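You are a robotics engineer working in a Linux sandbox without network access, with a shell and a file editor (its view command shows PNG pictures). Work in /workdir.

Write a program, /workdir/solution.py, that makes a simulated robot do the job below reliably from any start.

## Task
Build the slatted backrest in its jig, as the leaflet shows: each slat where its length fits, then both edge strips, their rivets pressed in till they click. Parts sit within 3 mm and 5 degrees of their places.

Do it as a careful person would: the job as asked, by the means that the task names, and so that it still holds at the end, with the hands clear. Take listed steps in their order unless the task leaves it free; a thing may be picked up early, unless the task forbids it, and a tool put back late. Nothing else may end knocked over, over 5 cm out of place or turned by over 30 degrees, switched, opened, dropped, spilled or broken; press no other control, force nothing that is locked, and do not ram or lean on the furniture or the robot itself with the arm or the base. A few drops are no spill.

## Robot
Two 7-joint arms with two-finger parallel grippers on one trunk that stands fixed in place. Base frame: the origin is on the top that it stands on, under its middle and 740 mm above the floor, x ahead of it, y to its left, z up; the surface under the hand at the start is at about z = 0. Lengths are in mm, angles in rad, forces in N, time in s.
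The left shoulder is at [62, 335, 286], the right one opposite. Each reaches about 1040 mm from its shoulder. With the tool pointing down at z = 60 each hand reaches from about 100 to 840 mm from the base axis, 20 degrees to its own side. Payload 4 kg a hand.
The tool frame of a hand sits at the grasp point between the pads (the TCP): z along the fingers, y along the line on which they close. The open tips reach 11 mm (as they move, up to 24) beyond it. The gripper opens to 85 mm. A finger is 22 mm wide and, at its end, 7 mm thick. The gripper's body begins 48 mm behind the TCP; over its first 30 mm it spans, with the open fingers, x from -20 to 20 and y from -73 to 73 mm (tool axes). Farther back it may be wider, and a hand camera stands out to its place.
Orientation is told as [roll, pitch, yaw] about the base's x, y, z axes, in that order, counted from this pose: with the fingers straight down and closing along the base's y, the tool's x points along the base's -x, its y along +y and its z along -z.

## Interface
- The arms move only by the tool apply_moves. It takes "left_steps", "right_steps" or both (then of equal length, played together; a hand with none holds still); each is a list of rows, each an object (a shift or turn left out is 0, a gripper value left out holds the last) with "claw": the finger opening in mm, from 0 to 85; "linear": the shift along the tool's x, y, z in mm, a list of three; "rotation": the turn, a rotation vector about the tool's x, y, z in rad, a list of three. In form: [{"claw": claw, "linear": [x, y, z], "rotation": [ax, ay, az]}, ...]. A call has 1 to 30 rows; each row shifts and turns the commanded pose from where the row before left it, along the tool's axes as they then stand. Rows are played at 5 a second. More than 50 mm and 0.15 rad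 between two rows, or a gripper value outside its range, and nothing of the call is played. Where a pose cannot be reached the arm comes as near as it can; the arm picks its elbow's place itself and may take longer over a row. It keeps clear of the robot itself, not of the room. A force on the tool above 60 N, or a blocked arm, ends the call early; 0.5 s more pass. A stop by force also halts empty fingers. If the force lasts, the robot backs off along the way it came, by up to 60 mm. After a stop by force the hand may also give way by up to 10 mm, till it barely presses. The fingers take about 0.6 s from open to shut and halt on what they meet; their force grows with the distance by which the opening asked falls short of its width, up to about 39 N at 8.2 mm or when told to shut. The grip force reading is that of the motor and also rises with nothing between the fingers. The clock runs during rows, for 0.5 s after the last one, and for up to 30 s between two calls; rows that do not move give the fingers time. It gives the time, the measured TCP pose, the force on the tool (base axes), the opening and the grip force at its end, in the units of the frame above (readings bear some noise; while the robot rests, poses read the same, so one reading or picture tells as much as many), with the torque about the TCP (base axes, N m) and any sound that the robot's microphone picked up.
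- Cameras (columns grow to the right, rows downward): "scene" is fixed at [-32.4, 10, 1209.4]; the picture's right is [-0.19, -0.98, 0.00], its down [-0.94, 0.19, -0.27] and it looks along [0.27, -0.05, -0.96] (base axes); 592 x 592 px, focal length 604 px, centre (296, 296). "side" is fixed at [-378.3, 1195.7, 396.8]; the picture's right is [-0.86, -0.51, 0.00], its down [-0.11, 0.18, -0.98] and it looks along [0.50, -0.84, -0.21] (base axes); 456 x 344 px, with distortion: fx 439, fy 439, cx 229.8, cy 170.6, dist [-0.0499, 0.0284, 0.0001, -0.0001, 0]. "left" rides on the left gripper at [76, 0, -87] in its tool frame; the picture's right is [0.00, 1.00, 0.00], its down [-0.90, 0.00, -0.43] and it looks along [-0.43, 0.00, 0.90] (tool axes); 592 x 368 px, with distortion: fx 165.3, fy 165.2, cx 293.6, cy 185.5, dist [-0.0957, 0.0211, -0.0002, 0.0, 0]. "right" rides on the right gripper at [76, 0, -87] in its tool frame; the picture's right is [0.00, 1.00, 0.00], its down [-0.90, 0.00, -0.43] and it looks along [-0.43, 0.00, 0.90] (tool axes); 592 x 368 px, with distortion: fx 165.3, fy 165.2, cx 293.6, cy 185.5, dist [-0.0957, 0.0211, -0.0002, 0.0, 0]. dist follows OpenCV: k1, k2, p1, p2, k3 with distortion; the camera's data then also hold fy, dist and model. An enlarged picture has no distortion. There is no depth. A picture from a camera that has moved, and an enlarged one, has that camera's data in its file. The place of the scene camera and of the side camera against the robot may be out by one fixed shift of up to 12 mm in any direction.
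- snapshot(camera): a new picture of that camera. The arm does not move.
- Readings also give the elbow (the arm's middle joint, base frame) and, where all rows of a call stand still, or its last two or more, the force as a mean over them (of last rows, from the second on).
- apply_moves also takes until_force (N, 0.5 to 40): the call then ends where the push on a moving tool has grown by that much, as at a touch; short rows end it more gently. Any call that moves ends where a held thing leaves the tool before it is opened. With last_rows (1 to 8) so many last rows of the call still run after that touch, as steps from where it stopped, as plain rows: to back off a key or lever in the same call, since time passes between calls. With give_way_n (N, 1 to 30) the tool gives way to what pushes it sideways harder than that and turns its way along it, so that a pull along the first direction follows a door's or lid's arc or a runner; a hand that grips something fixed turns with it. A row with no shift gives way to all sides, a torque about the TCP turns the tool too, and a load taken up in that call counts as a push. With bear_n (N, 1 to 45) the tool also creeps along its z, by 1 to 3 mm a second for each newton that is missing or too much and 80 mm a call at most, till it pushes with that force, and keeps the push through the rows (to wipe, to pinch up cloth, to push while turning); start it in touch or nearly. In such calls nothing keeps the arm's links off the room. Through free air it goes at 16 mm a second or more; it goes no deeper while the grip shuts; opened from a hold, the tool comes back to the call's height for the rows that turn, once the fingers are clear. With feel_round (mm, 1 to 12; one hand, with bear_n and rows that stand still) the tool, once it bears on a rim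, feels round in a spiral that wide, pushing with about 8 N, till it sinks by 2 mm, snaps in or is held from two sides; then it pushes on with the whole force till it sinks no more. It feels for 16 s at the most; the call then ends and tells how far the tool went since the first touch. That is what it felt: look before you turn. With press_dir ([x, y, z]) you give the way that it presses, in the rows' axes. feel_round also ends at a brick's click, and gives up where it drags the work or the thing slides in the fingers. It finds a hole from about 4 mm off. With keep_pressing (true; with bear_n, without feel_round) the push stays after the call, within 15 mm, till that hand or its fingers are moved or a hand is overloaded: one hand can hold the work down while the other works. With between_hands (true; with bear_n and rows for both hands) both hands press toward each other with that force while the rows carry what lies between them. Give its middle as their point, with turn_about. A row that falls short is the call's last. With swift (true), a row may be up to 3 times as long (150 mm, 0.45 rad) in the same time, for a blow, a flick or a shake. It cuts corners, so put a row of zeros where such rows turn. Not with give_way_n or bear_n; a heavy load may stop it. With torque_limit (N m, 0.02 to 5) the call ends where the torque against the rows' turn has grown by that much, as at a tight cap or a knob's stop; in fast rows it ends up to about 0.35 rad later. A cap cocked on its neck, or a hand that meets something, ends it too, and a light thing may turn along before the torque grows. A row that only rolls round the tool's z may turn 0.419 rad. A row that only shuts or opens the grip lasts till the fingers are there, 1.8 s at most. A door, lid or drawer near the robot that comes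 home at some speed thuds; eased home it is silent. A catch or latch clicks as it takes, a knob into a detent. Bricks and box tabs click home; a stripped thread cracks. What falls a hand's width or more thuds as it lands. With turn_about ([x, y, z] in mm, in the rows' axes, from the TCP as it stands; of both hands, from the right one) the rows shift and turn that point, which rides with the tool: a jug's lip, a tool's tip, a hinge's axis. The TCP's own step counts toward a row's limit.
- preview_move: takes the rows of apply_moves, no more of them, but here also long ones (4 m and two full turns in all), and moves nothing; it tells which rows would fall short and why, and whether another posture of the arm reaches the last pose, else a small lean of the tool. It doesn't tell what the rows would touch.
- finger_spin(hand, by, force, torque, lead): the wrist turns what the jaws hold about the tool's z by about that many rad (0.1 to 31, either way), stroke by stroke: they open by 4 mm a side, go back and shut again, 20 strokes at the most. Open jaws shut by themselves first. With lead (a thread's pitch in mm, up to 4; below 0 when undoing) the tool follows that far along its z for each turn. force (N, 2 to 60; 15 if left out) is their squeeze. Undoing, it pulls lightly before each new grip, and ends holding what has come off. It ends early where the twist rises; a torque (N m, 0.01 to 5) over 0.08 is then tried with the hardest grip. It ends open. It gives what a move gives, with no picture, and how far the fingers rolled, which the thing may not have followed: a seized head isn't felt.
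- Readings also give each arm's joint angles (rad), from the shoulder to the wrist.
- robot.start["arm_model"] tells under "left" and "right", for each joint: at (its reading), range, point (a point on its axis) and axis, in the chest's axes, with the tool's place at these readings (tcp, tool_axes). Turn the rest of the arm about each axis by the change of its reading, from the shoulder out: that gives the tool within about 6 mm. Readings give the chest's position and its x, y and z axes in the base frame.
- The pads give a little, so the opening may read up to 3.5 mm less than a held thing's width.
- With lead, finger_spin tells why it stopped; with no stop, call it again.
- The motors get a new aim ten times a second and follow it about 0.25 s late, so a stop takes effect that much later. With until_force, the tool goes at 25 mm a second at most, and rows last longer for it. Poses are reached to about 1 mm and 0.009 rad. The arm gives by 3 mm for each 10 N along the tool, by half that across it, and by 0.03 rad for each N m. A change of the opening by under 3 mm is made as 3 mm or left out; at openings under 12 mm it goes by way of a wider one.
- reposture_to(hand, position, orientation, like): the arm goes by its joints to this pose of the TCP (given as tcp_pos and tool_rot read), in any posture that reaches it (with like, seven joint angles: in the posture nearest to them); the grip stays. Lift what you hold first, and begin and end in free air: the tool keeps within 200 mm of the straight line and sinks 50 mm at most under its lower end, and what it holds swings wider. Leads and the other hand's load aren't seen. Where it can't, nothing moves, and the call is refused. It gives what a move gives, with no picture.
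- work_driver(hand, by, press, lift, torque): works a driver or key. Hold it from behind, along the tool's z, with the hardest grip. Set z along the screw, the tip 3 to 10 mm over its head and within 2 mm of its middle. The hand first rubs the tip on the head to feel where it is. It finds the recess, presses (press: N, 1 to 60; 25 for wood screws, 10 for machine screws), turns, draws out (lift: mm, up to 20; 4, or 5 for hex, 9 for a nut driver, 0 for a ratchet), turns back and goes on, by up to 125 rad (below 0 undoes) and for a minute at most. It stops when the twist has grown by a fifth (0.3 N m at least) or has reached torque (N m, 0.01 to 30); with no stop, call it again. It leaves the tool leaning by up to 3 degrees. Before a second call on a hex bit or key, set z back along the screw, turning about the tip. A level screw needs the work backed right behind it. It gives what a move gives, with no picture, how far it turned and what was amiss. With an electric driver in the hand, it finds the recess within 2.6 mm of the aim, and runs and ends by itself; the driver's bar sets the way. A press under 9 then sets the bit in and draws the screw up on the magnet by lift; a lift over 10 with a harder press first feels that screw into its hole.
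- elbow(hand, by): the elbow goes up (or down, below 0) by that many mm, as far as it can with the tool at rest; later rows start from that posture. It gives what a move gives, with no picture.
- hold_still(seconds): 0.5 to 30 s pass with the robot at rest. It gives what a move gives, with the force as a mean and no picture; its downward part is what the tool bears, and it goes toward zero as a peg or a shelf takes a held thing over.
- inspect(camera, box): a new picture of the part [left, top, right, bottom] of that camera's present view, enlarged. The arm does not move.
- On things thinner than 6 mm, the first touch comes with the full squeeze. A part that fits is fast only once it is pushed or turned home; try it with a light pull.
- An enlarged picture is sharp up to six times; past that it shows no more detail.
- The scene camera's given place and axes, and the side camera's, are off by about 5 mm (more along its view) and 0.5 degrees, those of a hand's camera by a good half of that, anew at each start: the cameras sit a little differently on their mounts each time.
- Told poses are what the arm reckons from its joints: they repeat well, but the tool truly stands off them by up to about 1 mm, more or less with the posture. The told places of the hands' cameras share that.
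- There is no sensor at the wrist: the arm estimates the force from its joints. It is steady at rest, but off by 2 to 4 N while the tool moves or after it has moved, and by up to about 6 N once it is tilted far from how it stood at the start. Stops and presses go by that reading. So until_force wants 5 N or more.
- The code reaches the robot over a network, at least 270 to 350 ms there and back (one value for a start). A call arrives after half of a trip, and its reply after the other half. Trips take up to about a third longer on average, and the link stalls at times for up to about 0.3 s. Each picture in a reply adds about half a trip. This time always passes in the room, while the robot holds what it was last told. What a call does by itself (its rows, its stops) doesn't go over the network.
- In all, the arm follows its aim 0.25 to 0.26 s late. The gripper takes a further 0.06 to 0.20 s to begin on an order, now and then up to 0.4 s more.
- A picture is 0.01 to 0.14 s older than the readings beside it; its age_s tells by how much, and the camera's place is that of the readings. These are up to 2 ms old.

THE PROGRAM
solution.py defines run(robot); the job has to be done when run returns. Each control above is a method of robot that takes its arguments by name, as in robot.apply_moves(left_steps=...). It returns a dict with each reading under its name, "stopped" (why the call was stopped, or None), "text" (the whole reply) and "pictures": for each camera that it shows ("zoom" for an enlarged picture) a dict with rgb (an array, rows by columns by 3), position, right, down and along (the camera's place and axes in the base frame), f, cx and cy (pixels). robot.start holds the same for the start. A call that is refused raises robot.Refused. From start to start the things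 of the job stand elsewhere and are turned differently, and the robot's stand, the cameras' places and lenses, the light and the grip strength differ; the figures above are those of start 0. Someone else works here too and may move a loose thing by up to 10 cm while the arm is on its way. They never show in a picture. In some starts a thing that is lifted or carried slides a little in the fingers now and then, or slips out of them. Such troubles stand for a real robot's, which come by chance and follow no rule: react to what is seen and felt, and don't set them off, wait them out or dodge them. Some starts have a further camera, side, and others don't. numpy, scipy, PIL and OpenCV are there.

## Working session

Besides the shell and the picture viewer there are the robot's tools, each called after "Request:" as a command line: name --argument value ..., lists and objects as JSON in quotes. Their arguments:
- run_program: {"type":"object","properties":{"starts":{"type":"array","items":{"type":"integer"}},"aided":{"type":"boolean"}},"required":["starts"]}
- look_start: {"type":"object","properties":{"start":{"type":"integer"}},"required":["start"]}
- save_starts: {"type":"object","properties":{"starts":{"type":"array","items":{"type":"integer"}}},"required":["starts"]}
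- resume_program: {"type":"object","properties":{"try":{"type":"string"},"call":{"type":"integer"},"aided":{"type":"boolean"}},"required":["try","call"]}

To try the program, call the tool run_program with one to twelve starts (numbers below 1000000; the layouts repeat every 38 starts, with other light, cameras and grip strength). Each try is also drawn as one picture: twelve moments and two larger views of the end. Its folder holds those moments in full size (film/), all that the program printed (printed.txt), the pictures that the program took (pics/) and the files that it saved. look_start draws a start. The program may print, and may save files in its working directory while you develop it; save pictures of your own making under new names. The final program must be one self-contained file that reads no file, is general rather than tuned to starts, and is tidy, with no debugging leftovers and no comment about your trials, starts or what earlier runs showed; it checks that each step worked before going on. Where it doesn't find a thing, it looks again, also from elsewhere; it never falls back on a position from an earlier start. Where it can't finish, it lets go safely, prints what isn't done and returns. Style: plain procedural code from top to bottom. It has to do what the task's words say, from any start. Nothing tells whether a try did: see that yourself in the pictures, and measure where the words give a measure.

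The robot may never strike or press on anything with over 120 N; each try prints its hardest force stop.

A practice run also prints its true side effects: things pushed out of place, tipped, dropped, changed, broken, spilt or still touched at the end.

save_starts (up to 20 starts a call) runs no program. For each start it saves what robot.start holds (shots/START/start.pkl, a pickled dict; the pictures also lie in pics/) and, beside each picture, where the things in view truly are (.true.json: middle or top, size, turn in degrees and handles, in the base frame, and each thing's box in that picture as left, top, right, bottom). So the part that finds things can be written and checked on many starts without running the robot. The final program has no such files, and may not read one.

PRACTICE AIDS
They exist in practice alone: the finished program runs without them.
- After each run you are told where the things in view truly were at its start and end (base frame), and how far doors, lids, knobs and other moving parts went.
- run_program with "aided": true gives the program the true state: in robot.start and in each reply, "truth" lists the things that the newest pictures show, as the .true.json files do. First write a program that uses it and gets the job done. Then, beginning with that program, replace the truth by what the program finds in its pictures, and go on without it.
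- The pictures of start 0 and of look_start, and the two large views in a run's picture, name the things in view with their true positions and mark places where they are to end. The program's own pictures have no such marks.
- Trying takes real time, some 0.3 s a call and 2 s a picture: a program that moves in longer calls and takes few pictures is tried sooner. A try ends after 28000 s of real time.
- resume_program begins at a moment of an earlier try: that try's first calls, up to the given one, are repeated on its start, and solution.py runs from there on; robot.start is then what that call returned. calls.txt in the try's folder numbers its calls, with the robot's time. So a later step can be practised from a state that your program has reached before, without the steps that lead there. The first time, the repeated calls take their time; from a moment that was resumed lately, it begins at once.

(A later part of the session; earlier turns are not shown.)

```bash
cd /workdir; wc -l src/*.py; cat src/a_base.py src/b_motion.py
```

```text
  253 src/a_base.py
  317 src/b_motion.py
  227 src/c_vision.py
  453 src/d_find.py
  211 src/e_grips.py
  167 src/f_seats.py
  160 src/z_run.py
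 1788 total
"""Build the slatted backrest: seven slats, two edge strips and four push rivets.

The hand cameras find and measure everything by fitting the outlines of the known parts to the
pictures. Lengths are in mm and angles in rad; a pose is a 4 x 4 matrix in the base frame.
"""
import contextlib
import functools
import heapq
import itertools
from types import SimpleNamespace

import cv2
import numpy as np
from numpy.linalg import inv, norm
from scipy import ndimage
from scipy.spatial.transform import Rotation

HANDS = ("right", "left")
UP = np.array([0.0, 0.0, 1.0])

# The parts. The frame's x points to its TOP end, and its z counts from the face under the strips.
SLAT_LENGTHS = 229.25 + 9.55 * np.arange(7)
SLAT_WIDTH, SLAT_PAD, SLAT_THICK, SLAT_HEIGHT = 20.0, 19.0, 7.5, 27.0
STRIP_LENGTH, STRIP_WIDTH, STRIP_THICK, STRIP_HOLE = 246.2, 24.0, 8.0, 112.6
HEAD_RADIUS, HEAD_THICK, DOME, SHANK_RADIUS, SHANK = 7.45, 6.0, 2.4, 2.9, 16.0
FRAME_END, FRAME_SIDE, FRAME_TAPER, FRAME_HEIGHT, FRAME_RIM = 130.1, 142.15, 0.17, 24.2, 3.35
POCKET_PITCH, POCKET_DEPTH, POCKET_PLAY = 28.0, 7.5, 0.55
HOLES = np.array([[111, -106.1, 0], [-111, -143.9, 0], [111, 106.1, 0], [-111, 143.9, 0]])

# The arms. SIGNS turns joint readings into turns about z, y, z, y, z, y, z from the shoulder out.
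SHOULDER = {"right": np.array([60.0, -330.0, 285.7]), "left": np.array([60.0, 330.0, 285.7])}
SIGNS = {"right": np.array([1, 1, -1, 1, -1, 1, -1]), "left": np.array([-1, 1, 1, 1, 1, 1, 1])}
UPPER_ARM, FOREARM, WRIST, LINK_RADIUS, ARM_GAP = 420.8, 314.4, 309.4, 62, 165
JOINT_LOW = np.array([-2.2, -2.0, -2.9, 0.45, -2.9, -1.9, -2.85])
JOINT_HIGH = np.array([2.2, 2.0, 2.9, 2.49, 2.9, 1.9, 2.85])
CAMERA_AT = np.array([76.0, 0.0, -87.0])
FLIP = np.diag([-1.0, 1.0, -1.0, 1.0])  # The tool's axes at told angles of zero.

# The height map. What is not seen to be table counts as TALL, and what lies beyond the table as a WALL.
MAP_ORIGIN, MAP_SIZE = np.array([-300, -1200]), (1300, 2300)
TABLE, TALL, WALL = -1.0, 280.0, 3000.0
POSTS = [((0, 0), 58), ((60, -330), 50), ((60, 330), 50)]  # The robot's trunk and the feet of its arms.

# All that is known during a run; run() fills it.
job = SimpleNamespace()


class Setback(Exception):
    """A step did not work; the part in question is to be looked for and tried again."""


# ---------------------------------------------------------------------------------------- poses

def pose(at=(0, 0, 0), heading=0.0, pitch=0.0, roll=0.0):
    result = np.eye(4)
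    result[:3, :3] = Rotation.from_euler("ZYX", [heading, pitch, roll]).as_matrix()
    result[:3, 3] = at
    return result


def tool_pose(at, heading, lean=0.0, roll=0.0):
    """Fingers down with the camera on the side of heading; a positive lean raises the camera."""
    return pose(at, heading, -lean, np.pi + roll)


def nudge(change):
    """The pose made of a shift and a rotation vector."""
    result = np.eye(4)
    result[:3, :3] = cv2.Rodrigues(np.array(change[3:6], float))[0]
    result[:3, 3] = change[:3]
    return result


def moved(base, shift):
    result = base.copy()
    result[:3, 3] += shift
    return result


def apply(base, points):
    return np.asarray(points, float) @ base[:3, :3].T + base[:3, 3]


def heading_of(vector):
    return np.arctan2(vector[1], vector[0])


def towards(heading):
    return np.array([np.cos(heading), np.sin(heading), 0.0])


def wrap(angle):
    return (angle + np.pi) % (2 * np.pi) - np.pi


def unit(vectors):
    return vectors / np.maximum(norm(vectors, axis=-1, keepdims=True), 1e-9)


# --------------------------------------------------------------------------------------- shapes
# A shape has convex pieces (its volume) and edge samples. A sample holds a point, the edge's
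# direction and the normals of the two faces that meet there. It is seen where just one of the
# faces looks at the camera; the lip of a dark hollow is seen wherever its first face does.

def edge(start, end, first, second, step, lip=False):
    start, end = np.asarray(start, float), np.asarray(end, float)
    count = max(1, round(norm(end - start) / step))
    points = start + (np.arange(count)[:, None] + 0.5) / count * (end - start)
    return np.c_[points, np.tile(np.r_[unit(end - start), first, second, lip], (count, 1))]


def ring(radius, count):
    angles = np.arange(count) * 2 * np.pi / count
    return radius * np.c_[np.cos(angles), np.sin(angles), np.zeros(count)]


def hole_lip(centre, radius, face):
    points = centre + ring(radius, 20)
    return [edge(a, b, face, unit(centre - (a + b) / 2), 9, True)
            for a, b in zip(points, np.roll(points, -1, 0))]


def prism_edges(outline, depth, step):
    """Edges of an outline, listed anticlockwise about depth, that is swept along depth."""
    axis = unit(depth)
    ends = np.roll(outline, -1, 0)
    sides = unit(np.cross(ends - outline, axis))
    edges = []
    for a, b, side, before in zip(outline, ends, sides, np.roll(sides, 1, 0)):
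        edges += [edge(a, b, -axis, side, step), edge(a + depth, b + depth, axis, side, step),
                  edge(a, a + depth, side, before, step / 2)]
    return edges


def box(xs, ys, zs):
    return np.array(list(itertools.product(xs, ys, zs)), float)


def make_shape(colour, pieces, edges, **sizes):
    return SimpleNamespace(colour=colour, pieces=pieces, points=np.vstack(pieces), edges=np.vstack(edges), **sizes)


def slat_top(length, x):
    """Height of a slat's upper face above its feet."""
    rise = np.maximum(1 - (x / (length / 2 - SLAT_PAD)) ** 2, 0)
    return SLAT_THICK + (SLAT_HEIGHT - SLAT_THICK) * rise


def slat_shape(length):
    """A slat along x, arch up, with its origin between its feet."""
    xs = np.r_[-length / 2, np.linspace(-1, 1, 13) * (length / 2 - SLAT_PAD), length / 2]
    top = np.c_[xs, np.full(len(xs), -SLAT_WIDTH / 2), slat_top(length, xs)]
    bottom = top - SLAT_THICK * UP
    across = np.array([0, SLAT_WIDTH, 0])
    corners = np.stack([top, bottom, top + across, bottom + across], 1)
    sections = [np.linspace(first, second, 4) for first, second in zip(corners, corners[1:])]
    pieces = [np.vstack(section[k:k + 2]) for section in sections for k in range(3)]
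    edges = prism_edges(np.vstack([top, bottom[::-1]]), across, 3)
    return make_shape("slat", pieces, edges, length=length, width=SLAT_WIDTH, height=SLAT_HEIGHT)


def strip_shape():
    """A strip along x with its origin in the middle of its lower face."""
    corner = ring(5.0, 12)
    outline = np.array([corner[(3 * i + k) % 12] + [sx * (STRIP_LENGTH / 2 - 5), sy * (STRIP_WIDTH / 2 - 5), 0]
                        for i, (sx, sy) in enumerate(((1, 1), (-1, 1), (-1, -1), (1, -1))) for k in range(4)])
    edges = prism_edges(outline, STRIP_THICK * UP, 3)
    for x in (-STRIP_HOLE, STRIP_HOLE):
        edges += hole_lip(np.array([x, 0, STRIP_THICK]), 3.45, UP)
    xs = np.linspace(-0.5, 0.5, 34) * STRIP_LENGTH
    pieces = [box(pair, (-STRIP_WIDTH / 2, STRIP_WIDTH / 2), (0, STRIP_THICK)) for pair in zip(xs, xs[1:])]
    return make_shape("strip", pieces, edges, length=STRIP_LENGTH, width=STRIP_WIDTH, height=STRIP_THICK)


def rivet_shape():
    """A rivet with its origin in the middle of its head and its shank along x."""
    under, tip = HEAD_THICK / 2, HEAD_THICK / 2 + SHANK
    head = [(-under - DOME, 0.01), (-under - 0.8 * DOME, 3.3), (-under - 0.35 * DOME, 6), (-under, HEAD_RADIUS),
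            (under, HEAD_RADIUS)]
    shank = [(under, SHANK_RADIUS), (tip - 2, SHANK_RADIUS), (tip, 1.8), (tip, 0.01)]
    circle = np.roll(ring(1.0, 36), 1, 1)
    grid = np.array([radius * circle + [x, 0, 0] for x, radius in head + shank])
    ahead = np.roll(grid, -1, 1)
    faces = unit(np.cross((ahead - grid)[1:] + (ahead - grid)[:-1], grid[1:] - grid[:-1]))
    edges = []
    for i, k in itertools.product(range(len(faces)), range(36)):
        edges.append(edge(grid[i, k], grid[i + 1, k], faces[i, k], faces[i, k - 1], 1.0))
        if i not in (0, len(head)):
            edges.append(edge(grid[i, k], ahead[i, k], faces[i, k], faces[i - 1, k], 1.0))
    pieces = [grid[:len(head), ::3].reshape(-1, 3), grid[len(head):, ::6].reshape(-1, 3)]
    return make_shape("dark", pieces, edges, length=tip + under + DOME, width=2 * HEAD_RADIUS)


def frame_outline(inset, z):
    end, side = FRAME_END - inset, FRAME_SIDE - inset
    return np.array([[sx * end, sy * (side - FRAME_TAPER * sx * end), z]
                     for sx, sy in ((1, 1), (-1, 1), (-1, -1), (1, -1))])


def frame_shape():
    """The frame's rim, holes and pockets; the pieces also cover the jig and the rivet holder."""
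    outer, rim, face, inner = (frame_outline(*a) for a in ((0, FRAME_RIM), (3, FRAME_RIM), (0, 0), (26, 0)))
    pieces, edges, rails = [], [], []
    for i in range(4):
        side = unit(np.cross(outer[i] - outer[i - 1], UP))
        edges.append(edge(outer[i - 1], outer[i], UP, side, 2))
        edges += hole_lip(HOLES[i], 3.33, UP)
        pieces += [np.vstack([a[[i - 1, i]], b[[i - 1, i]]]) for a, b in ((outer, rim), (face, inner))]
        rails.append(np.vstack([outline[[i - 1, i]] * [1, 1, 0] + z * UP for outline in (outer, frame_outline(34, 0))
                                for z in (FRAME_RIM, 9 - FRAME_HEIGHT)]))
        pieces.append(box(outer[i, 0] + np.sign(outer[i, 0]) * np.array([-43, 13]),
                          outer[i, 1] + np.sign(outer[i, 1]) * np.array([-43, 13 + 6 * (outer[i, 0] > 0)]), [-5]))
    for slot, sy in itertools.product(range(7), (1, -1)):
        x, y = POCKET_PITCH * (3 - slot), sy * (SLAT_LENGTHS[slot] / 2 + POCKET_PLAY)
        half = SLAT_WIDTH / 2 + POCKET_PLAY
        edges.append(edge([x - 8, y, 0], [x + 8, y, 0], UP, [0, -sy, 0], 3, True))
        edges += [edge([x + sx * half, y - 2 * sy, 0], [x + sx * half, y - 13 * sy, 0], UP, [-sx, 0, 0], 3, True)
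                  for sx in (1, -1)]
    pieces += [box((-148.5, 148.5), (-184, 184), [9 - FRAME_HEIGHT]), box((-125, 65), (-238, -212), [12 - FRAME_HEIGHT])]
    return make_shape("grey", pieces, edges, rails=rails)


def tip_reach(opening):
    """How far the finger tips stand beyond the TCP."""
    return float(np.interp(opening, [0, 20, 40, 60, 85], [24.4, 24.3, 22.6, 19.2, 11.2]))


def gripper_pieces(opening):
    """Pads, fingers, linkages and palm in the tool frame."""
    y, z = opening / 2, tip_reach(opening)
    sections = [(11, [(y, z), (y + 6.5, z), (y + 6.5, z - 38), (y, z - 38)]),
                (8, [(y + 6, z - 7), (y + 14, z - 8), (y + 14, z - 45), (y + 6, z - 45)]),
                (19.5, [(y, z - 39), (y + 15, z - 36), (24, -88), (6, -88)]),
                (13, [(y + 8, z - 36), (y + 27, z - 42), (y / 4 + 64, z / 2 - 80), (58, -92), (15, -92)])]
    pieces = [np.array([[sx * half, sy * b, c] for sx in (1, -1) for b, c in section])
              for half, section in sections for sy in (1, -1)]
    return pieces + [np.vstack([box((-19, 19), (-15, 15), [-53.5]), box((-30, 30), (-42, 42), [-90])])]


def pad_shape(opening):
    """The camera's side of the two light pads in the tool frame."""
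    y, z = opening / 2, tip_reach(opening) - 3.3
    edges = []
    for sy in (1, -1):
        outside = sy * (y + 6.5)
        edges += [edge([11, outside, z - 2], [11, outside, z - 32], [1, 0, 0], [0, sy, 0], 1, True),
                  edge([11, sy * (y + 2), z - 33.95], [11, sy * (y + 6), z - 33.95], [1, 0, 0], -UP, 0.3, True),
                  edge([11, sy * (y + 2), z], [11, sy * (y + 6), z], [1, 0, 0], UP, 0.3)]
    return make_shape("dark", gripper_pieces(opening), edges)


SLATS = [slat_shape(length) for length in SLAT_LENGTHS]
STRIP, RIVET, FRAME = strip_shape(), rivet_shape(), frame_shape()
# ------------------------------------------------------------------------------ the arms' geometry

def posture(hand, tool):
    """Joint turns that reach a tool pose with the elbow straight up, or None."""
    wrist = tool[:3, 3] - WRIST * tool[:3, 2] - SHOULDER[hand]
    cosine = (wrist @ wrist - UPPER_ARM ** 2 - FOREARM ** 2) / (2 * UPPER_ARM * FOREARM)
    if abs(cosine) >= 1:
        return None
    bend, azimuth = np.arccos(cosine), heading_of(wrist)
    lift = np.arctan2(norm(wrist[:2]), wrist[2]) - np.arctan2(FOREARM * np.sin(bend), UPPER_ARM + FOREARM * cosine)
    turn = pose(heading=azimuth, pitch=lift + bend)[:3, :3].T @ tool[:3, :3] * [-1, -1, 1]
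    twist, flex, spin = heading_of(turn[:, 2]), np.arccos(np.clip(turn[2, 2], -1, 1)), np.arctan2(turn[2, 1], -turn[2, 0])
    if abs(twist) > np.pi / 2:
        twist, flex, spin = wrap(twist + np.pi), -flex, wrap(spin + np.pi)
    joints = np.array([azimuth, lift, 0, bend, twist, flex, spin])
    return joints if (JOINT_LOW < joints).all() and (joints < JOINT_HIGH).all() else None


def strain(joints):
    """How awkward a posture is: a straight or fully bent wrist, a folded or stretched elbow."""
    return (4 * max(0, 0.3 - abs(joints[5])) + 3 * max(0, abs(joints[5]) - 1.6) + 3 * max(0, joints[3] - 2.35)
            + 3 * max(0, 0.9 - joints[3]) + 2 * max(0, abs(joints[6]) - 2.5))


def arm_places(hand, joints):
    """For rows of joint turns: points along the arm's links, the TCPs and the tool's axes."""
    upper = Rotation.from_euler("ZY", joints[:, :2])
    fore = upper * Rotation.from_euler("ZY", joints[:, 2:4])
    last = fore * Rotation.from_euler("ZYZ", joints[:, 4:])
    elbow = SHOULDER[hand] + upper.apply(UPPER_ARM * UP)
    wrist = elbow + fore.apply(FOREARM * UP)
    tcp = wrist + last.apply(WRIST * UP)
    links = np.concatenate([np.linspace(a, b, 6, axis=1) for a, b in (
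        (SHOULDER[hand], elbow), (elbow, wrist), (wrist, wrist + 0.45 * (tcp - wrist)))], 1)
    return links, tcp, last.as_matrix() * [-1, -1, 1]


def point_cloud(pieces, step):
    return np.vstack([np.linspace(a, b, int(norm(b - a) / step) + 2)
                      for piece in pieces for a, b in itertools.combinations(piece, 2)])


@functools.lru_cache(maxsize=None)
def hand_cloud(opening, step):
    """Points on the hand in the tool frame; step is their spacing on the fingers."""
    gripper = gripper_pieces(opening)
    body = [box((63, 98), (-18, 18), (-115, -80)), box((-55, -29), (-20, 20), (-122, -84)),
            box((0, 82), (-46, 46), (-168, -138))]
    rings = [ring(radius, 24) + z * UP for radius, z in ((39, -90), (39, -115), (47, -140), (47, -180))]
    return np.vstack([point_cloud(gripper[:4], step), point_cloud(gripper[4:] + body, 4 * step), *rings])


# ---------------------------------------------------------------------------------- the height map

def cells(points):
    places = np.round(points[..., :2] - MAP_ORIGIN).astype(int)
    return np.clip(places[..., 1], 0, MAP_SIZE[1] - 1), np.clip(places[..., 0], 0, MAP_SIZE[0] - 1)


def part_heights(margin, skip=None):
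    """The height of the jig and the parts on each square millimetre, all widened by margin."""
    bodies = [(thing.shape, thing.pose) for thing in job.loose + job.placed if thing is not skip]
    if job.frame is not None:
        bodies.append((FRAME, job.frame))
    heights = np.full(MAP_SIZE[::-1], TABLE, np.float32)
    for piece in sorted((apply(where, piece) for shape, where in bodies for piece in shape.pieces),
                        key=lambda piece: piece[:, 2].max()):
        fill(heights, piece[:, :2] - MAP_ORIGIN, float(piece[:, 2].max()))
    return cv2.dilate(heights, disc(margin))


def height_map(margin, skip=None):
    return np.maximum(part_heights(margin, skip), job.room)


def headroom(points, heights):
    """How far the lowest of the points stays above the map."""
    return (points[..., 2] - heights[cells(points)]).min()


def link_room(hand, links):
    """For each posture, by how much the arm's links keep off tall things and off the other arm's shoulder."""
    links = links[:, 3:]
    above = links[..., 2] - LINK_RADIUS - job.room_for_links[cells(links)]
    aside = norm((links - SHOULDER[other_hand(hand)])[..., :2], axis=2) - ARM_GAP
    return np.minimum(above, aside).min(1)


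def links_clear(hand, links):
    """Whether the links keep off tall things and off the other arm, or at least get no nearer than at first."""
    other = other_hand(hand)
    theirs, tcp, _ = arm_places(other, job.arm[other].joints[None])
    gaps = norm(links[:, :, None] - np.vstack([theirs[0], tcp]), axis=3).min((1, 2)) - ARM_GAP
    return all(room.min() > min(0, room[0] - 3) for room in (gaps, link_room(hand, links)))


def other_hand(hand):
    return HANDS[1 - HANDS.index(hand)]


def moving_cloud(hand, opening, load):
    cloud = hand_cloud(round(opening), 8)
    return cloud if load is None else np.vstack([cloud, apply(load.pose, load.shape.points)])


def travel_map():
    """Heights to stay above in free moves; low things that went unseen are cleared as well."""
    return np.maximum(height_map(8), 30) + 6


def hover_over(hand, tool, cloud, heights):
    """The lowest pose straight above a tool pose from which the arm can travel, or None."""
    rise = max(0.0, 3 - headroom(apply(tool, cloud), heights))
    hover = moved(tool, rise * UP)
    postures = [posture(hand, tool), posture(hand, hover)]
    if rise > 110 or any(joints is None for joints in postures):
        return None
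    return hover if link_room(hand, arm_places(hand, np.array(postures))[0]).min() > 25 else None


# ------------------------------------------------------------------------------------------ motion

def note(reply):
    """Keep a reply's readings."""
    for hand in HANDS:
        if hand + "_tcp_pos" in reply:
            arm = job.arm[hand]
            arm.tool = pose(reply[hand + "_tcp_pos"], *reply[hand + "_tool_rot"][::-1]) @ FLIP
            arm.joints = SIGNS[hand] * reply[hand + "_joint angles"]
            arm.opening, arm.squeeze = reply[hand + "_gripper_width"], reply[hand + "_grasp_force"]
            arm.force = np.array(reply[hand + "_contact_force"])
    job.clicks += any(line.startswith("heard") and ("snap" in line or "click" in line)
                      for line in reply["text"].splitlines())
    return reply


def check_load(hand, reply):
    """Raise a setback if the part in the hand has slipped out."""
    arm = job.arm[hand]
    if arm.load is not None and ("left the tool" in (reply["stopped"] or "") or arm.squeeze < 8
                                 or arm.opening < 0.4 * arm.load.width):
        job.missed_at, job.attempt, arm.load = (arm.tool @ arm.load.pose)[:3, 3], None, None
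        raise Setback("the part slipped out of the fingers")


def slide(hand, target, step=15.0, rest=0, **options):
    """Move the tool straight to a pose. Gives the last reply; its "stopped" tells of a touch."""
    arm = job.arm[hand]
    start = arm.aim
    change = inv(start) @ target
    turn = Rotation.from_matrix(change[:3, :3]).as_rotvec()
    count = int(max(1, np.ceil(norm(change[:3, 3]) / step), np.ceil(norm(turn) / 0.1)))
    rows = [{"linear": (change[:3, 3] @ nudge(np.r_[0, 0, 0, turn * i / count])[:3, :3] / count).tolist(),
             "rotation": (turn / count).tolist()} for i in range(count)] + [{}] * rest
    arm.aim = target
    for first in range(0, len(rows), 30):
        reply = note(job.robot.apply_moves(**{hand + "_steps": rows[first:first + 30]}, **options))
        if reply["stopped"]:
            line = target[:3, 3] - start[:3, 3]
            share = np.clip((arm.tool[:3, 3] - start[:3, 3]) @ line / max(line @ line, 1e-6), 0, 1)
            arm.aim = start @ nudge(share * np.r_[change[:3, 3], turn])
            break
    if norm(arm.aim[:3, 3] - arm.tool[:3, 3]) > 25:
        arm.aim = arm.tool
    check_load(hand, reply)
    return reply


def rise(hand, height, step=15.0):
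    return slide(hand, moved(job.arm[hand].aim, height * UP), step)


def steer(hand, tool):
    """Move the tool a short way to a pose, and take up as much as can be of the arm's dead band."""
    arm = job.arm[hand]
    slide(hand, tool, 8)
    for tolerance in (0.3, 0.35, 0.4, 0.5, 0.6):
        shift = apply(tool, 35 * UP) - apply(arm.tool, 35 * UP)
        turn = Rotation.from_matrix(arm.tool[:3, :3].T @ tool[:3, :3]).as_rotvec()
        turn[abs(turn) < 0.005] = 0
        if norm(shift[:2]) < tolerance and not turn.any():
            break
        slide(hand, moved(arm.aim, 0.6 * shift) @ nudge(np.r_[0, 0, 0, 0.5 * turn]))


def lower(hand, depth):
    """Go down by some way, but stop at whatever is met; tells whether there was something."""
    return bool(slide(hand, moved(job.arm[hand].aim, -depth * UP), 5, until_force=10)["stopped"])


def touch(hand, depth):
    """Go down slowly, by some way at the most; tells whether something was touched."""
    return bool(slide(hand, moved(job.arm[hand].aim, -depth * UP), 1.2, until_force=6)["stopped"])


def set_fingers(hand, opening):
    if abs(job.arm[hand].opening - opening) > 1:
        note(job.robot.apply_moves(**{hand + "_steps": [{"claw": float(opening)}]}))


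def swing_is_clear(hand, first, second, cloud, heights):
    """Whether the even turn of all joints from one posture to another touches nothing."""
    joints = np.linspace(first, second, int(abs(second - first).sum() / 0.04) + 3)
    links, tcp, axes = arm_places(hand, joints)
    line = np.linspace(tcp[0], tcp[-1], len(tcp))
    if norm(tcp - line, axis=1).max() > 170 or tcp[:, 2].min() < line[:, 2].min() - 35:
        return False
    points = cloud @ axes.transpose(0, 2, 1) + tcp[:, None]
    spare = (points[..., 2] - heights[cells(points)]).min(1)
    return spare.min() >= min(0, spare[0] - 1, spare[-1] - 1) and links_clear(hand, links)


def waypoints(hand, start, goal):
    """Tool poses by way of which the arm may get from one pose to another."""
    ends = [job.arm[hand].joints, posture(hand, goal)]
    poses = [moved(end, height * UP) for end in (start, goal) for height in (10, 25, 45, 80, 150, 260)]
    azimuths = [ends[0][0], ends[1][0], (ends[0][0] + ends[1][0]) / 2, 0.0]
    spins = [ends[0][6], ends[1][6], -np.pi / 2, 0.0, np.pi / 2]
    for azimuth, spin, radius, z in itertools.product(azimuths, spins, (265, 340, 420), (90, 130, 220, 340)):
        at = SHOULDER[hand] * [1, 1, 0] + radius * towards(azimuth) + z * UP
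        poses.append(tool_pose(at, azimuth - spin))
    return poses


def plan(hand, goal, barred):
    """The tool poses of a free route to a goal, found by a best-first search, or None."""
    arm = job.arm[hand]
    cloud, heights = moving_cloud(hand, arm.opening, arm.load), travel_map()
    stops = [(arm.tool, arm.joints), (goal, posture(hand, goal))]
    for tool in waypoints(hand, arm.tool, goal):
        joints = posture(hand, tool)
        if joints is not None and headroom(apply(tool, cloud), heights) > 0:
            stops.append((tool, joints))
    joints = np.array([stop[1] for stop in stops])
    costs = abs(joints[:, None] - joints).max(2) + 0.2 * abs(joints[:, None] - joints).sum(2) + 0.3
    if arm.load is not None:
        costs += np.array([max(0, stop[0][2, 3] - goal[2, 3]) / 80 for stop in stops])  # Parts are carried low.
    queue, reached = [(0.0, 0.0, [0])], set()
    for _ in range(6000):
        if not queue:
            break
        _, cost, route = heapq.heappop(queue)
        here = route[-1]
        if here in reached:
            continue
        if here and (len(route) == 2 and any(abs(joints[here] - refused).max() < 0.01 for refused in barred)
                     or not swing_is_clear(hand, joints[route[-2]], joints[here], cloud, heights)):
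            continue
        if here == 1:
            return [stops[i] for i in route[1:]]
        reached.add(here)
        for step in set(range(len(stops))) - reached:
            total = cost + costs[here, step]
            heapq.heappush(queue, (total + (step != 1) * costs[step, 1], total, route + [step]))
    return None


def lift_clear(hand):
    """Raise the hand till it and its load are above all that lies below them."""
    arm = job.arm[hand]
    need = 3 - headroom(apply(arm.aim, moving_cloud(hand, arm.opening, arm.load)), travel_map())
    if 2 < need < 120:
        rise(hand, need)


def travel(hand, goal):
    """Take the hand to a pose in free air by a route that touches nothing."""
    arm = job.arm[hand]
    lift_clear(hand)
    make_room(other_hand(hand), hand, goal)
    barred = []
    while len(barred) < 6:
        route = plan(hand, goal, barred)
        if route is None:
            break
        for tool, joints in route:
            try:
                reply = note(job.robot.reposture_to(
                    hand=hand, position=tool[:3, 3].tolist(), like=(SIGNS[hand] * joints).tolist(),
                    orientation=Rotation.from_matrix((tool @ FLIP)[:3, :3]).as_euler("xyz").tolist()))
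            except job.robot.Refused:
                barred.append(joints)
                break
            arm.aim = arm.tool if reply["stopped"] else tool
            check_load(hand, reply)
            if reply["stopped"]:
                raise Setback("the arm was stopped on its way")
        else:
            return
    raise Setback("no free route")


def make_room(hand, worker, goal):
    """Swing an idle arm outward if it stands near the way of the other one."""
    way = np.linspace(job.arm[worker].joints, posture(worker, goal), 5)
    links, tcp, _ = arm_places(worker, way)
    busy = np.vstack([links.reshape(-1, 3), tcp])

    def distance(joints):
        links, tcp, _ = arm_places(hand, joints[None])
        return norm(np.vstack([links[0], tcp])[:, None] - busy, axis=2).min()

    if job.parking or distance(job.arm[hand].joints) > 330:
        return
    cloud, heights = moving_cloud(hand, job.arm[hand].opening, None), travel_map()
    options = []
    for azimuth in np.radians(np.arange(0, 91, 15)) * np.sign(SHOULDER[hand][1]):
        tool = tool_pose(SHOULDER[hand] * [1, 1, 0] + 265 * towards(azimuth) + 340 * UP, azimuth)
        if hover_over(hand, tool, cloud, heights) is not None:
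            options.append((min(distance(posture(hand, tool)), 450) - 10 * abs(azimuth), tool))
    gap, tool = max(options, key=lambda option: option[0], default=(0, None))
    if gap > distance(job.arm[hand].joints) + 20:
        job.parking = True
        try:
            travel(hand, tool)
        finally:
            job.parking = False
```

```bash
cd /workdir; cat src/c_vision.py
```

```text
# ------------------------------------------------------------------------------------- pictures

def told_pose(shot):
    told = pose(shot["position"])
    told[:3, :3] = Rotation.from_matrix(np.c_[shot["right"], shot["down"], shot["along"]]).as_matrix()
    return told


def view_of(picture):
    """The pose that takes base coordinates to camera coordinates."""
    return inv(picture.told @ job.mount[picture.hand])


def pixels(picture, points):
    """Picture places of points in camera coordinates."""
    return picture.centre + picture.f * points[..., :2] / np.maximum(points[..., 2:], 1.0)


def project(picture, points):
    return pixels(picture, apply(view_of(picture), points))


def ground_points(picture, places, z):
    """Where the rays through picture places come down to the height z."""
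    camera = inv(view_of(picture))
    rays = np.c_[(np.atleast_2d(places) - picture.centre) / picture.f, np.ones(np.size(places) // 2)] @ camera[:3, :3].T
    return camera[:3, 3] + rays * ((z - camera[2, 3]) / np.minimum(rays[:, 2], -0.05))[:, None]


def sample(image, places, smooth=True):
    """Image values at an array of picture places; 0 outside the image."""
    grid = np.clip(places, -9999, 9999).astype(np.float32)
    return cv2.remap(image, grid[..., 0], grid[..., 1], cv2.INTER_LINEAR if smooth else cv2.INTER_NEAREST)


def fill(mask, corners, value=1):
    hull = cv2.convexHull(np.round(8 * np.clip(corners, -9999, 9999)).astype(np.int32))
    return cv2.fillConvexPoly(mask, hull, value, shift=3)


def silhouette(picture, pieces, where, grow=0):
    mask = np.zeros(picture.rgb.shape[:2], np.uint8)
    view = view_of(picture) @ where
    for piece in pieces:
        points = apply(view, piece)
        if points[:, 2].min() > 1:
            fill(mask, pixels(picture, points))
    return cv2.dilate(mask, disc(grow))


def disc(radius):
    size = 2 * int(round(radius)) + 1
    return cv2.getStructuringElement(cv2.MORPH_ELLIPSE, (size, size))


def tones(rgb):
    """Per pixel: lack of green, warmth and brightness, as logarithms."""
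    red, green, blue = np.moveaxis(np.log(cv2.GaussianBlur(rgb, (0, 0), 1.0) + 2), -1, 0)
    return np.dstack([red + blue - 2 * green, red - blue, green])


def table_tone(rgb):
    """The commonest greenish tone of a wide picture."""
    values = tones(rgb).reshape(-1, 3)
    values = values[(values[:, 2] > 3.7) & (values[:, 2] < 5.45)]
    values = values[values[:, 0] < np.percentile(values[:, 0], 15) + 0.1]
    return np.median(values, 0)


def colour_maps(rgb, table):
    """How much each pixel looks like the table, wood, a strip, any grey, a slat or a dark part (0 to 1)."""
    grey, warm, light = np.moveaxis(tones(rgb) - table.astype(np.float32), -1, 0)

    def above(values, level, width):
        return np.clip(0.5 + (values - level) / width, 0, 1)

    strip, wood = above(-warm, 0.40, 0.2), above(warm, 0.38, 0.2)
    neutral = above(grey, 0.17, 0.12) * (1 - strip) * (1 - wood)
    backdrop = ((neutral < 0.3) & (light > -1.0)).astype(np.float32)
    level = cv2.blur(light * backdrop, (121, 121)) / (cv2.blur(backdrop, (121, 121)) + 0.02)
    bright = above(light - level, -0.28, 0.2)
    dark = np.maximum(neutral * (1 - bright), above(level - light, 1.0, 0.3))
    bare = above(-abs(grey), -0.13, 0.06) * above(-abs(warm), -0.22, 0.1)
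    return {"table": bare * (1 - dark), "wood": wood * (1 - dark), "strip": strip * (1 - dark),
            "grey": neutral, "slat": neutral * bright, "dark": dark}


def develop(hand, shot, tool, opening):
    """Turn a picture of the robot's into one with camera pose, colour maps and the mask of what is in view."""
    picture = SimpleNamespace(hand=hand, rgb=np.asarray(shot["rgb"], np.float32), told=told_pose(shot), tool=tool,
                              f=shot["f"], centre=np.array([shot["cx"], shot["cy"]]) - 0.5, opening=opening)
    if hand not in job.table_tone:
        job.table_tone[hand] = table_tone(picture.rgb)
    picture.colours = colour_maps(picture.rgb, job.table_tone[hand])
    margin = picture.f * (0.004 if hand in job.calibrated else 0.05)
    picture.open = 1 - silhouette(picture, gripper_pieces(opening), tool, margin + 1)
    picture.open[:4] = picture.open[-4:] = picture.open[:, :4] = picture.open[:, -4:] = 0
    return picture


# ------------------------------------------------------------------------------ fitting outlines

def visible_edges(picture, shape, view, mask):
    """The shape's edge samples that can be seen: points, picture places, outward normals, lip flags."""
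    edges = shape.edges
    rays = inv(view)[:3, 3] - edges[:, :3]
    first, second = (edges[:, 6:9] * rays).sum(1) > 0, (edges[:, 9:12] * rays).sum(1) > 0
    lip = edges[:, 12] > 0
    edges = edges[np.where(lip, first, first & ~second if shape is FRAME else first != second)]
    points = apply(view, edges[:, :3])
    places = pixels(picture, points)
    along = pixels(picture, apply(view, edges[:, :3] + 0.1 * edges[:, 3:6])) - places
    normals = unit(along[:, ::-1] * [1, -1])
    outward = np.where(edges[:, 12:] > 0, edges[:, 9:12], edges[:, 6:9] + edges[:, 9:12])
    outward = pixels(picture, apply(view, edges[:, :3] + 0.1 * outward)) - places
    normals *= np.where((normals * outward).sum(1) < 0, -1, 1)[:, None]
    keep = points[:, 2] > 20
    if keep.any():
        keep &= sample(mask, places[None], False)[0] > 0
        if shape.colour in ("slat", "strip") or shape is RIVET:
            own = silhouette(picture, shape.pieces, inv(view_of(picture)) @ view)
            keep &= (sample(own, (places + 2.0 * normals)[None], False)[0] == 0) | (edges[:, 12] > 0)
    return edges[keep, :3], places[keep], normals[keep], edges[keep, 12] > 0


def find_edges(picture, colour, places, normals, lip, reach):
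    """How far along its normal each edge lies from its expected place, and whether it is a clear one."""
    steps = np.arange(-np.ceil(reach) - 4, np.ceil(reach) + 4.1, 0.5)
    lines = places[:, None] + steps[None, :, None] * normals[:, None]
    along = (normals[:, ::-1] * [1, -1])[:, None]
    profile = sum(sample(picture.rgb, lines + k * along) for k in (-1, 0, 1)) / 3
    slope = 2 * ndimage.gaussian_filter1d(profile, 1.6, axis=1, order=1)
    strength = np.where(lip[:, None], -slope.sum(2) / np.sqrt(3), norm(slope, axis=2))
    member = sample(picture.colours[colour], lines)
    leaving = np.where(lip[:, None], 1, np.clip(np.roll(member, 5, 1) - np.roll(member, -5, 1), 0, 1))
    if colour == "dark":
        leaving = np.maximum(leaving, 0.5 * (slope.sum(2) > 0))
    peak = (strength >= np.roll(strength, 1, 1)) & (strength > np.roll(strength, -1, 1)) & (abs(steps) <= reach)
    height, width = picture.open.shape
    peak &= ((lines > 2) & (lines < [width - 3, height - 3])).all(2)
    score = peak * np.sqrt(np.maximum(strength, 0)) * (0.15 + leaving) * np.exp(-0.5 * (steps / reach) ** 2)
    rows, best = np.arange(len(places)), np.clip(score.argmax(1), 1, len(steps) - 2)
    before, top, after = (strength[rows, best + k] for k in (-1, 0, 1))
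    offsets = steps[best] + 0.25 * np.clip((before - after) / np.minimum(before - 2 * top + after, -1e-6), -1, 1)
    clear = (score[rows, best] > 0) & (top > 2.0)
    return offsets, clear * (0.25 + 0.75 * leaving[rows, best])


def fit_outlines(sights, spread, reaches, changes=0.0):
    """Find the small changes that lay outlines on their pictures.

    A sight is (picture, shape, mask, view), where view(changes) takes the shape to the camera.
    spread is each change's expected size, and reaches the search width of each round in mm.
    Gives the changes, the outline's visible points and whether each of them lies on an edge.
    """
    spread = np.asarray(spread, float)
    changes = changes + np.zeros(len(spread))
    for reach_mm in reaches:
        matrix, pull = np.diag(spread ** -2.0), -changes / spread ** 2
        seen, hits = [np.zeros((0, 3))], [np.zeros(0, bool)]
        for picture, shape, mask, view in sights:
            points, places, normals, lip = visible_edges(picture, shape, view(changes), mask)
            if len(points) < 5:
                continue
            scale = picture.f / np.median(apply(view(changes), points)[:, 2])
            reach = max(2.0, reach_mm * scale)
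            offsets, trust = find_edges(picture, shape.colour, places, normals, lip, reach)
            if shape is FRAME and reach_mm > 1.3:
                trust[lip] = 0  # Shadows in the pockets look like their lips, so the rim comes first.
            slopes = np.array([((pixels(picture, apply(view(changes + step), points)) - places) * normals).sum(1)
                               for step in np.diag(spread * 1e-3)]).T / (spread * 1e-3)
            weights = trust / (1 + (offsets / (0.35 * reach)) ** 2) ** 2 / max(1.0, 0.4 * reach) ** 2
            matrix += slopes.T @ (slopes * weights[:, None])
            pull += slopes.T @ (weights * offsets)
            seen.append(points)
            hits.append((trust > 0.4) & (abs(offsets) < max(1.2, 0.5 * scale)))
        changes += np.linalg.solve(matrix, pull)
    return changes, np.vstack(seen), np.concatenate(hits)


def locate(pictures, shape, guess, spread, reach, hidden_by=()):
    """Refine a shape's pose. spread: shifts and turns about its own axes and, for a slat, its stretch.

    A picture from a second place may be a little off against the first.
    The result's share is the part of the outline that lies on edges; ends is the same for a bar's ends.
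    """
    def view(picture):
        apart = norm(picture.told[:3, 3] - pictures[0].told[:3, 3]) > 5
        return lambda changes: (view_of(picture) @ moved(guess, apart * changes[7:]) @ nudge(changes)
                                @ np.diag([1 + changes[6], 1, 1, 1]))

    sights = [(picture, shape, uncovered(picture, hidden_by), view(picture)) for picture in pictures]
    reaches = [*np.geomspace(reach, 0.6, 3 + int(2 * np.log(reach / 0.6))), 0.6]
    changes, points, hits = fit_outlines(sights, (*spread, 1e-6)[:7] + (0.3, 0.3, 0.3), reaches)
    at_ends = abs(points[:, 0]) > shape.points[:, 0].max() - 0.5
    return SimpleNamespace(shape=shape, pose=guess @ nudge(changes), stretch=1 + changes[6],
                           share=hits.sum() / max(len(hits), 20),
                           ends=1.0 if shape is RIVET else hits[at_ends].sum() / max(at_ends.sum(), 5))


def same_colour(shape, things):
    return [thing for thing in things if thing.shape.colour == shape.colour]


def uncovered(picture, things):
    """The mask of the pixels that show neither the hand nor one of the things."""
    mask = picture.open
    for thing in things:
        mask = mask & (1 - silhouette(picture, thing.shape.pieces, thing.pose, 1 + picture.f / 150))
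    return mask


def photograph(hand, points=None, margin=6):
    """An enlarged picture of some points of the room, or the whole view without distortion."""
    arm, lens = job.arm[hand], job.robot.start["pictures"][hand]
    size = np.array(lens["rgb"].shape[1::-1], float)
    low, high = np.zeros(2), size
    if points is not None:
        rays = apply(inv(arm.tool @ job.camera[hand] @ job.mount[hand]), np.atleast_2d(points))
        rays = np.clip(rays[:, :2] / np.maximum(rays[:, 2:], 1), -2, 2)
        square = (rays ** 2).sum(1, keepdims=True)
        places = lens["f"] * rays * (1 + lens["dist"][0] * square + lens["dist"][1] * square ** 2) + [lens["cx"], lens["cy"]]
        half = size / 2 * np.clip(((np.ptp(places, axis=0) + 2 * margin) / size).max(), 1 / 6, 1)
        centre = np.clip((places.min(0) + places.max(0)) / 2, half, size - half)
        low, high = centre - half, centre + half
    reply = note(job.robot.inspect(camera=hand, box=np.r_[low, high].tolist()))
    return develop(hand, reply["pictures"]["zoom"], arm.tool, arm.opening)
```

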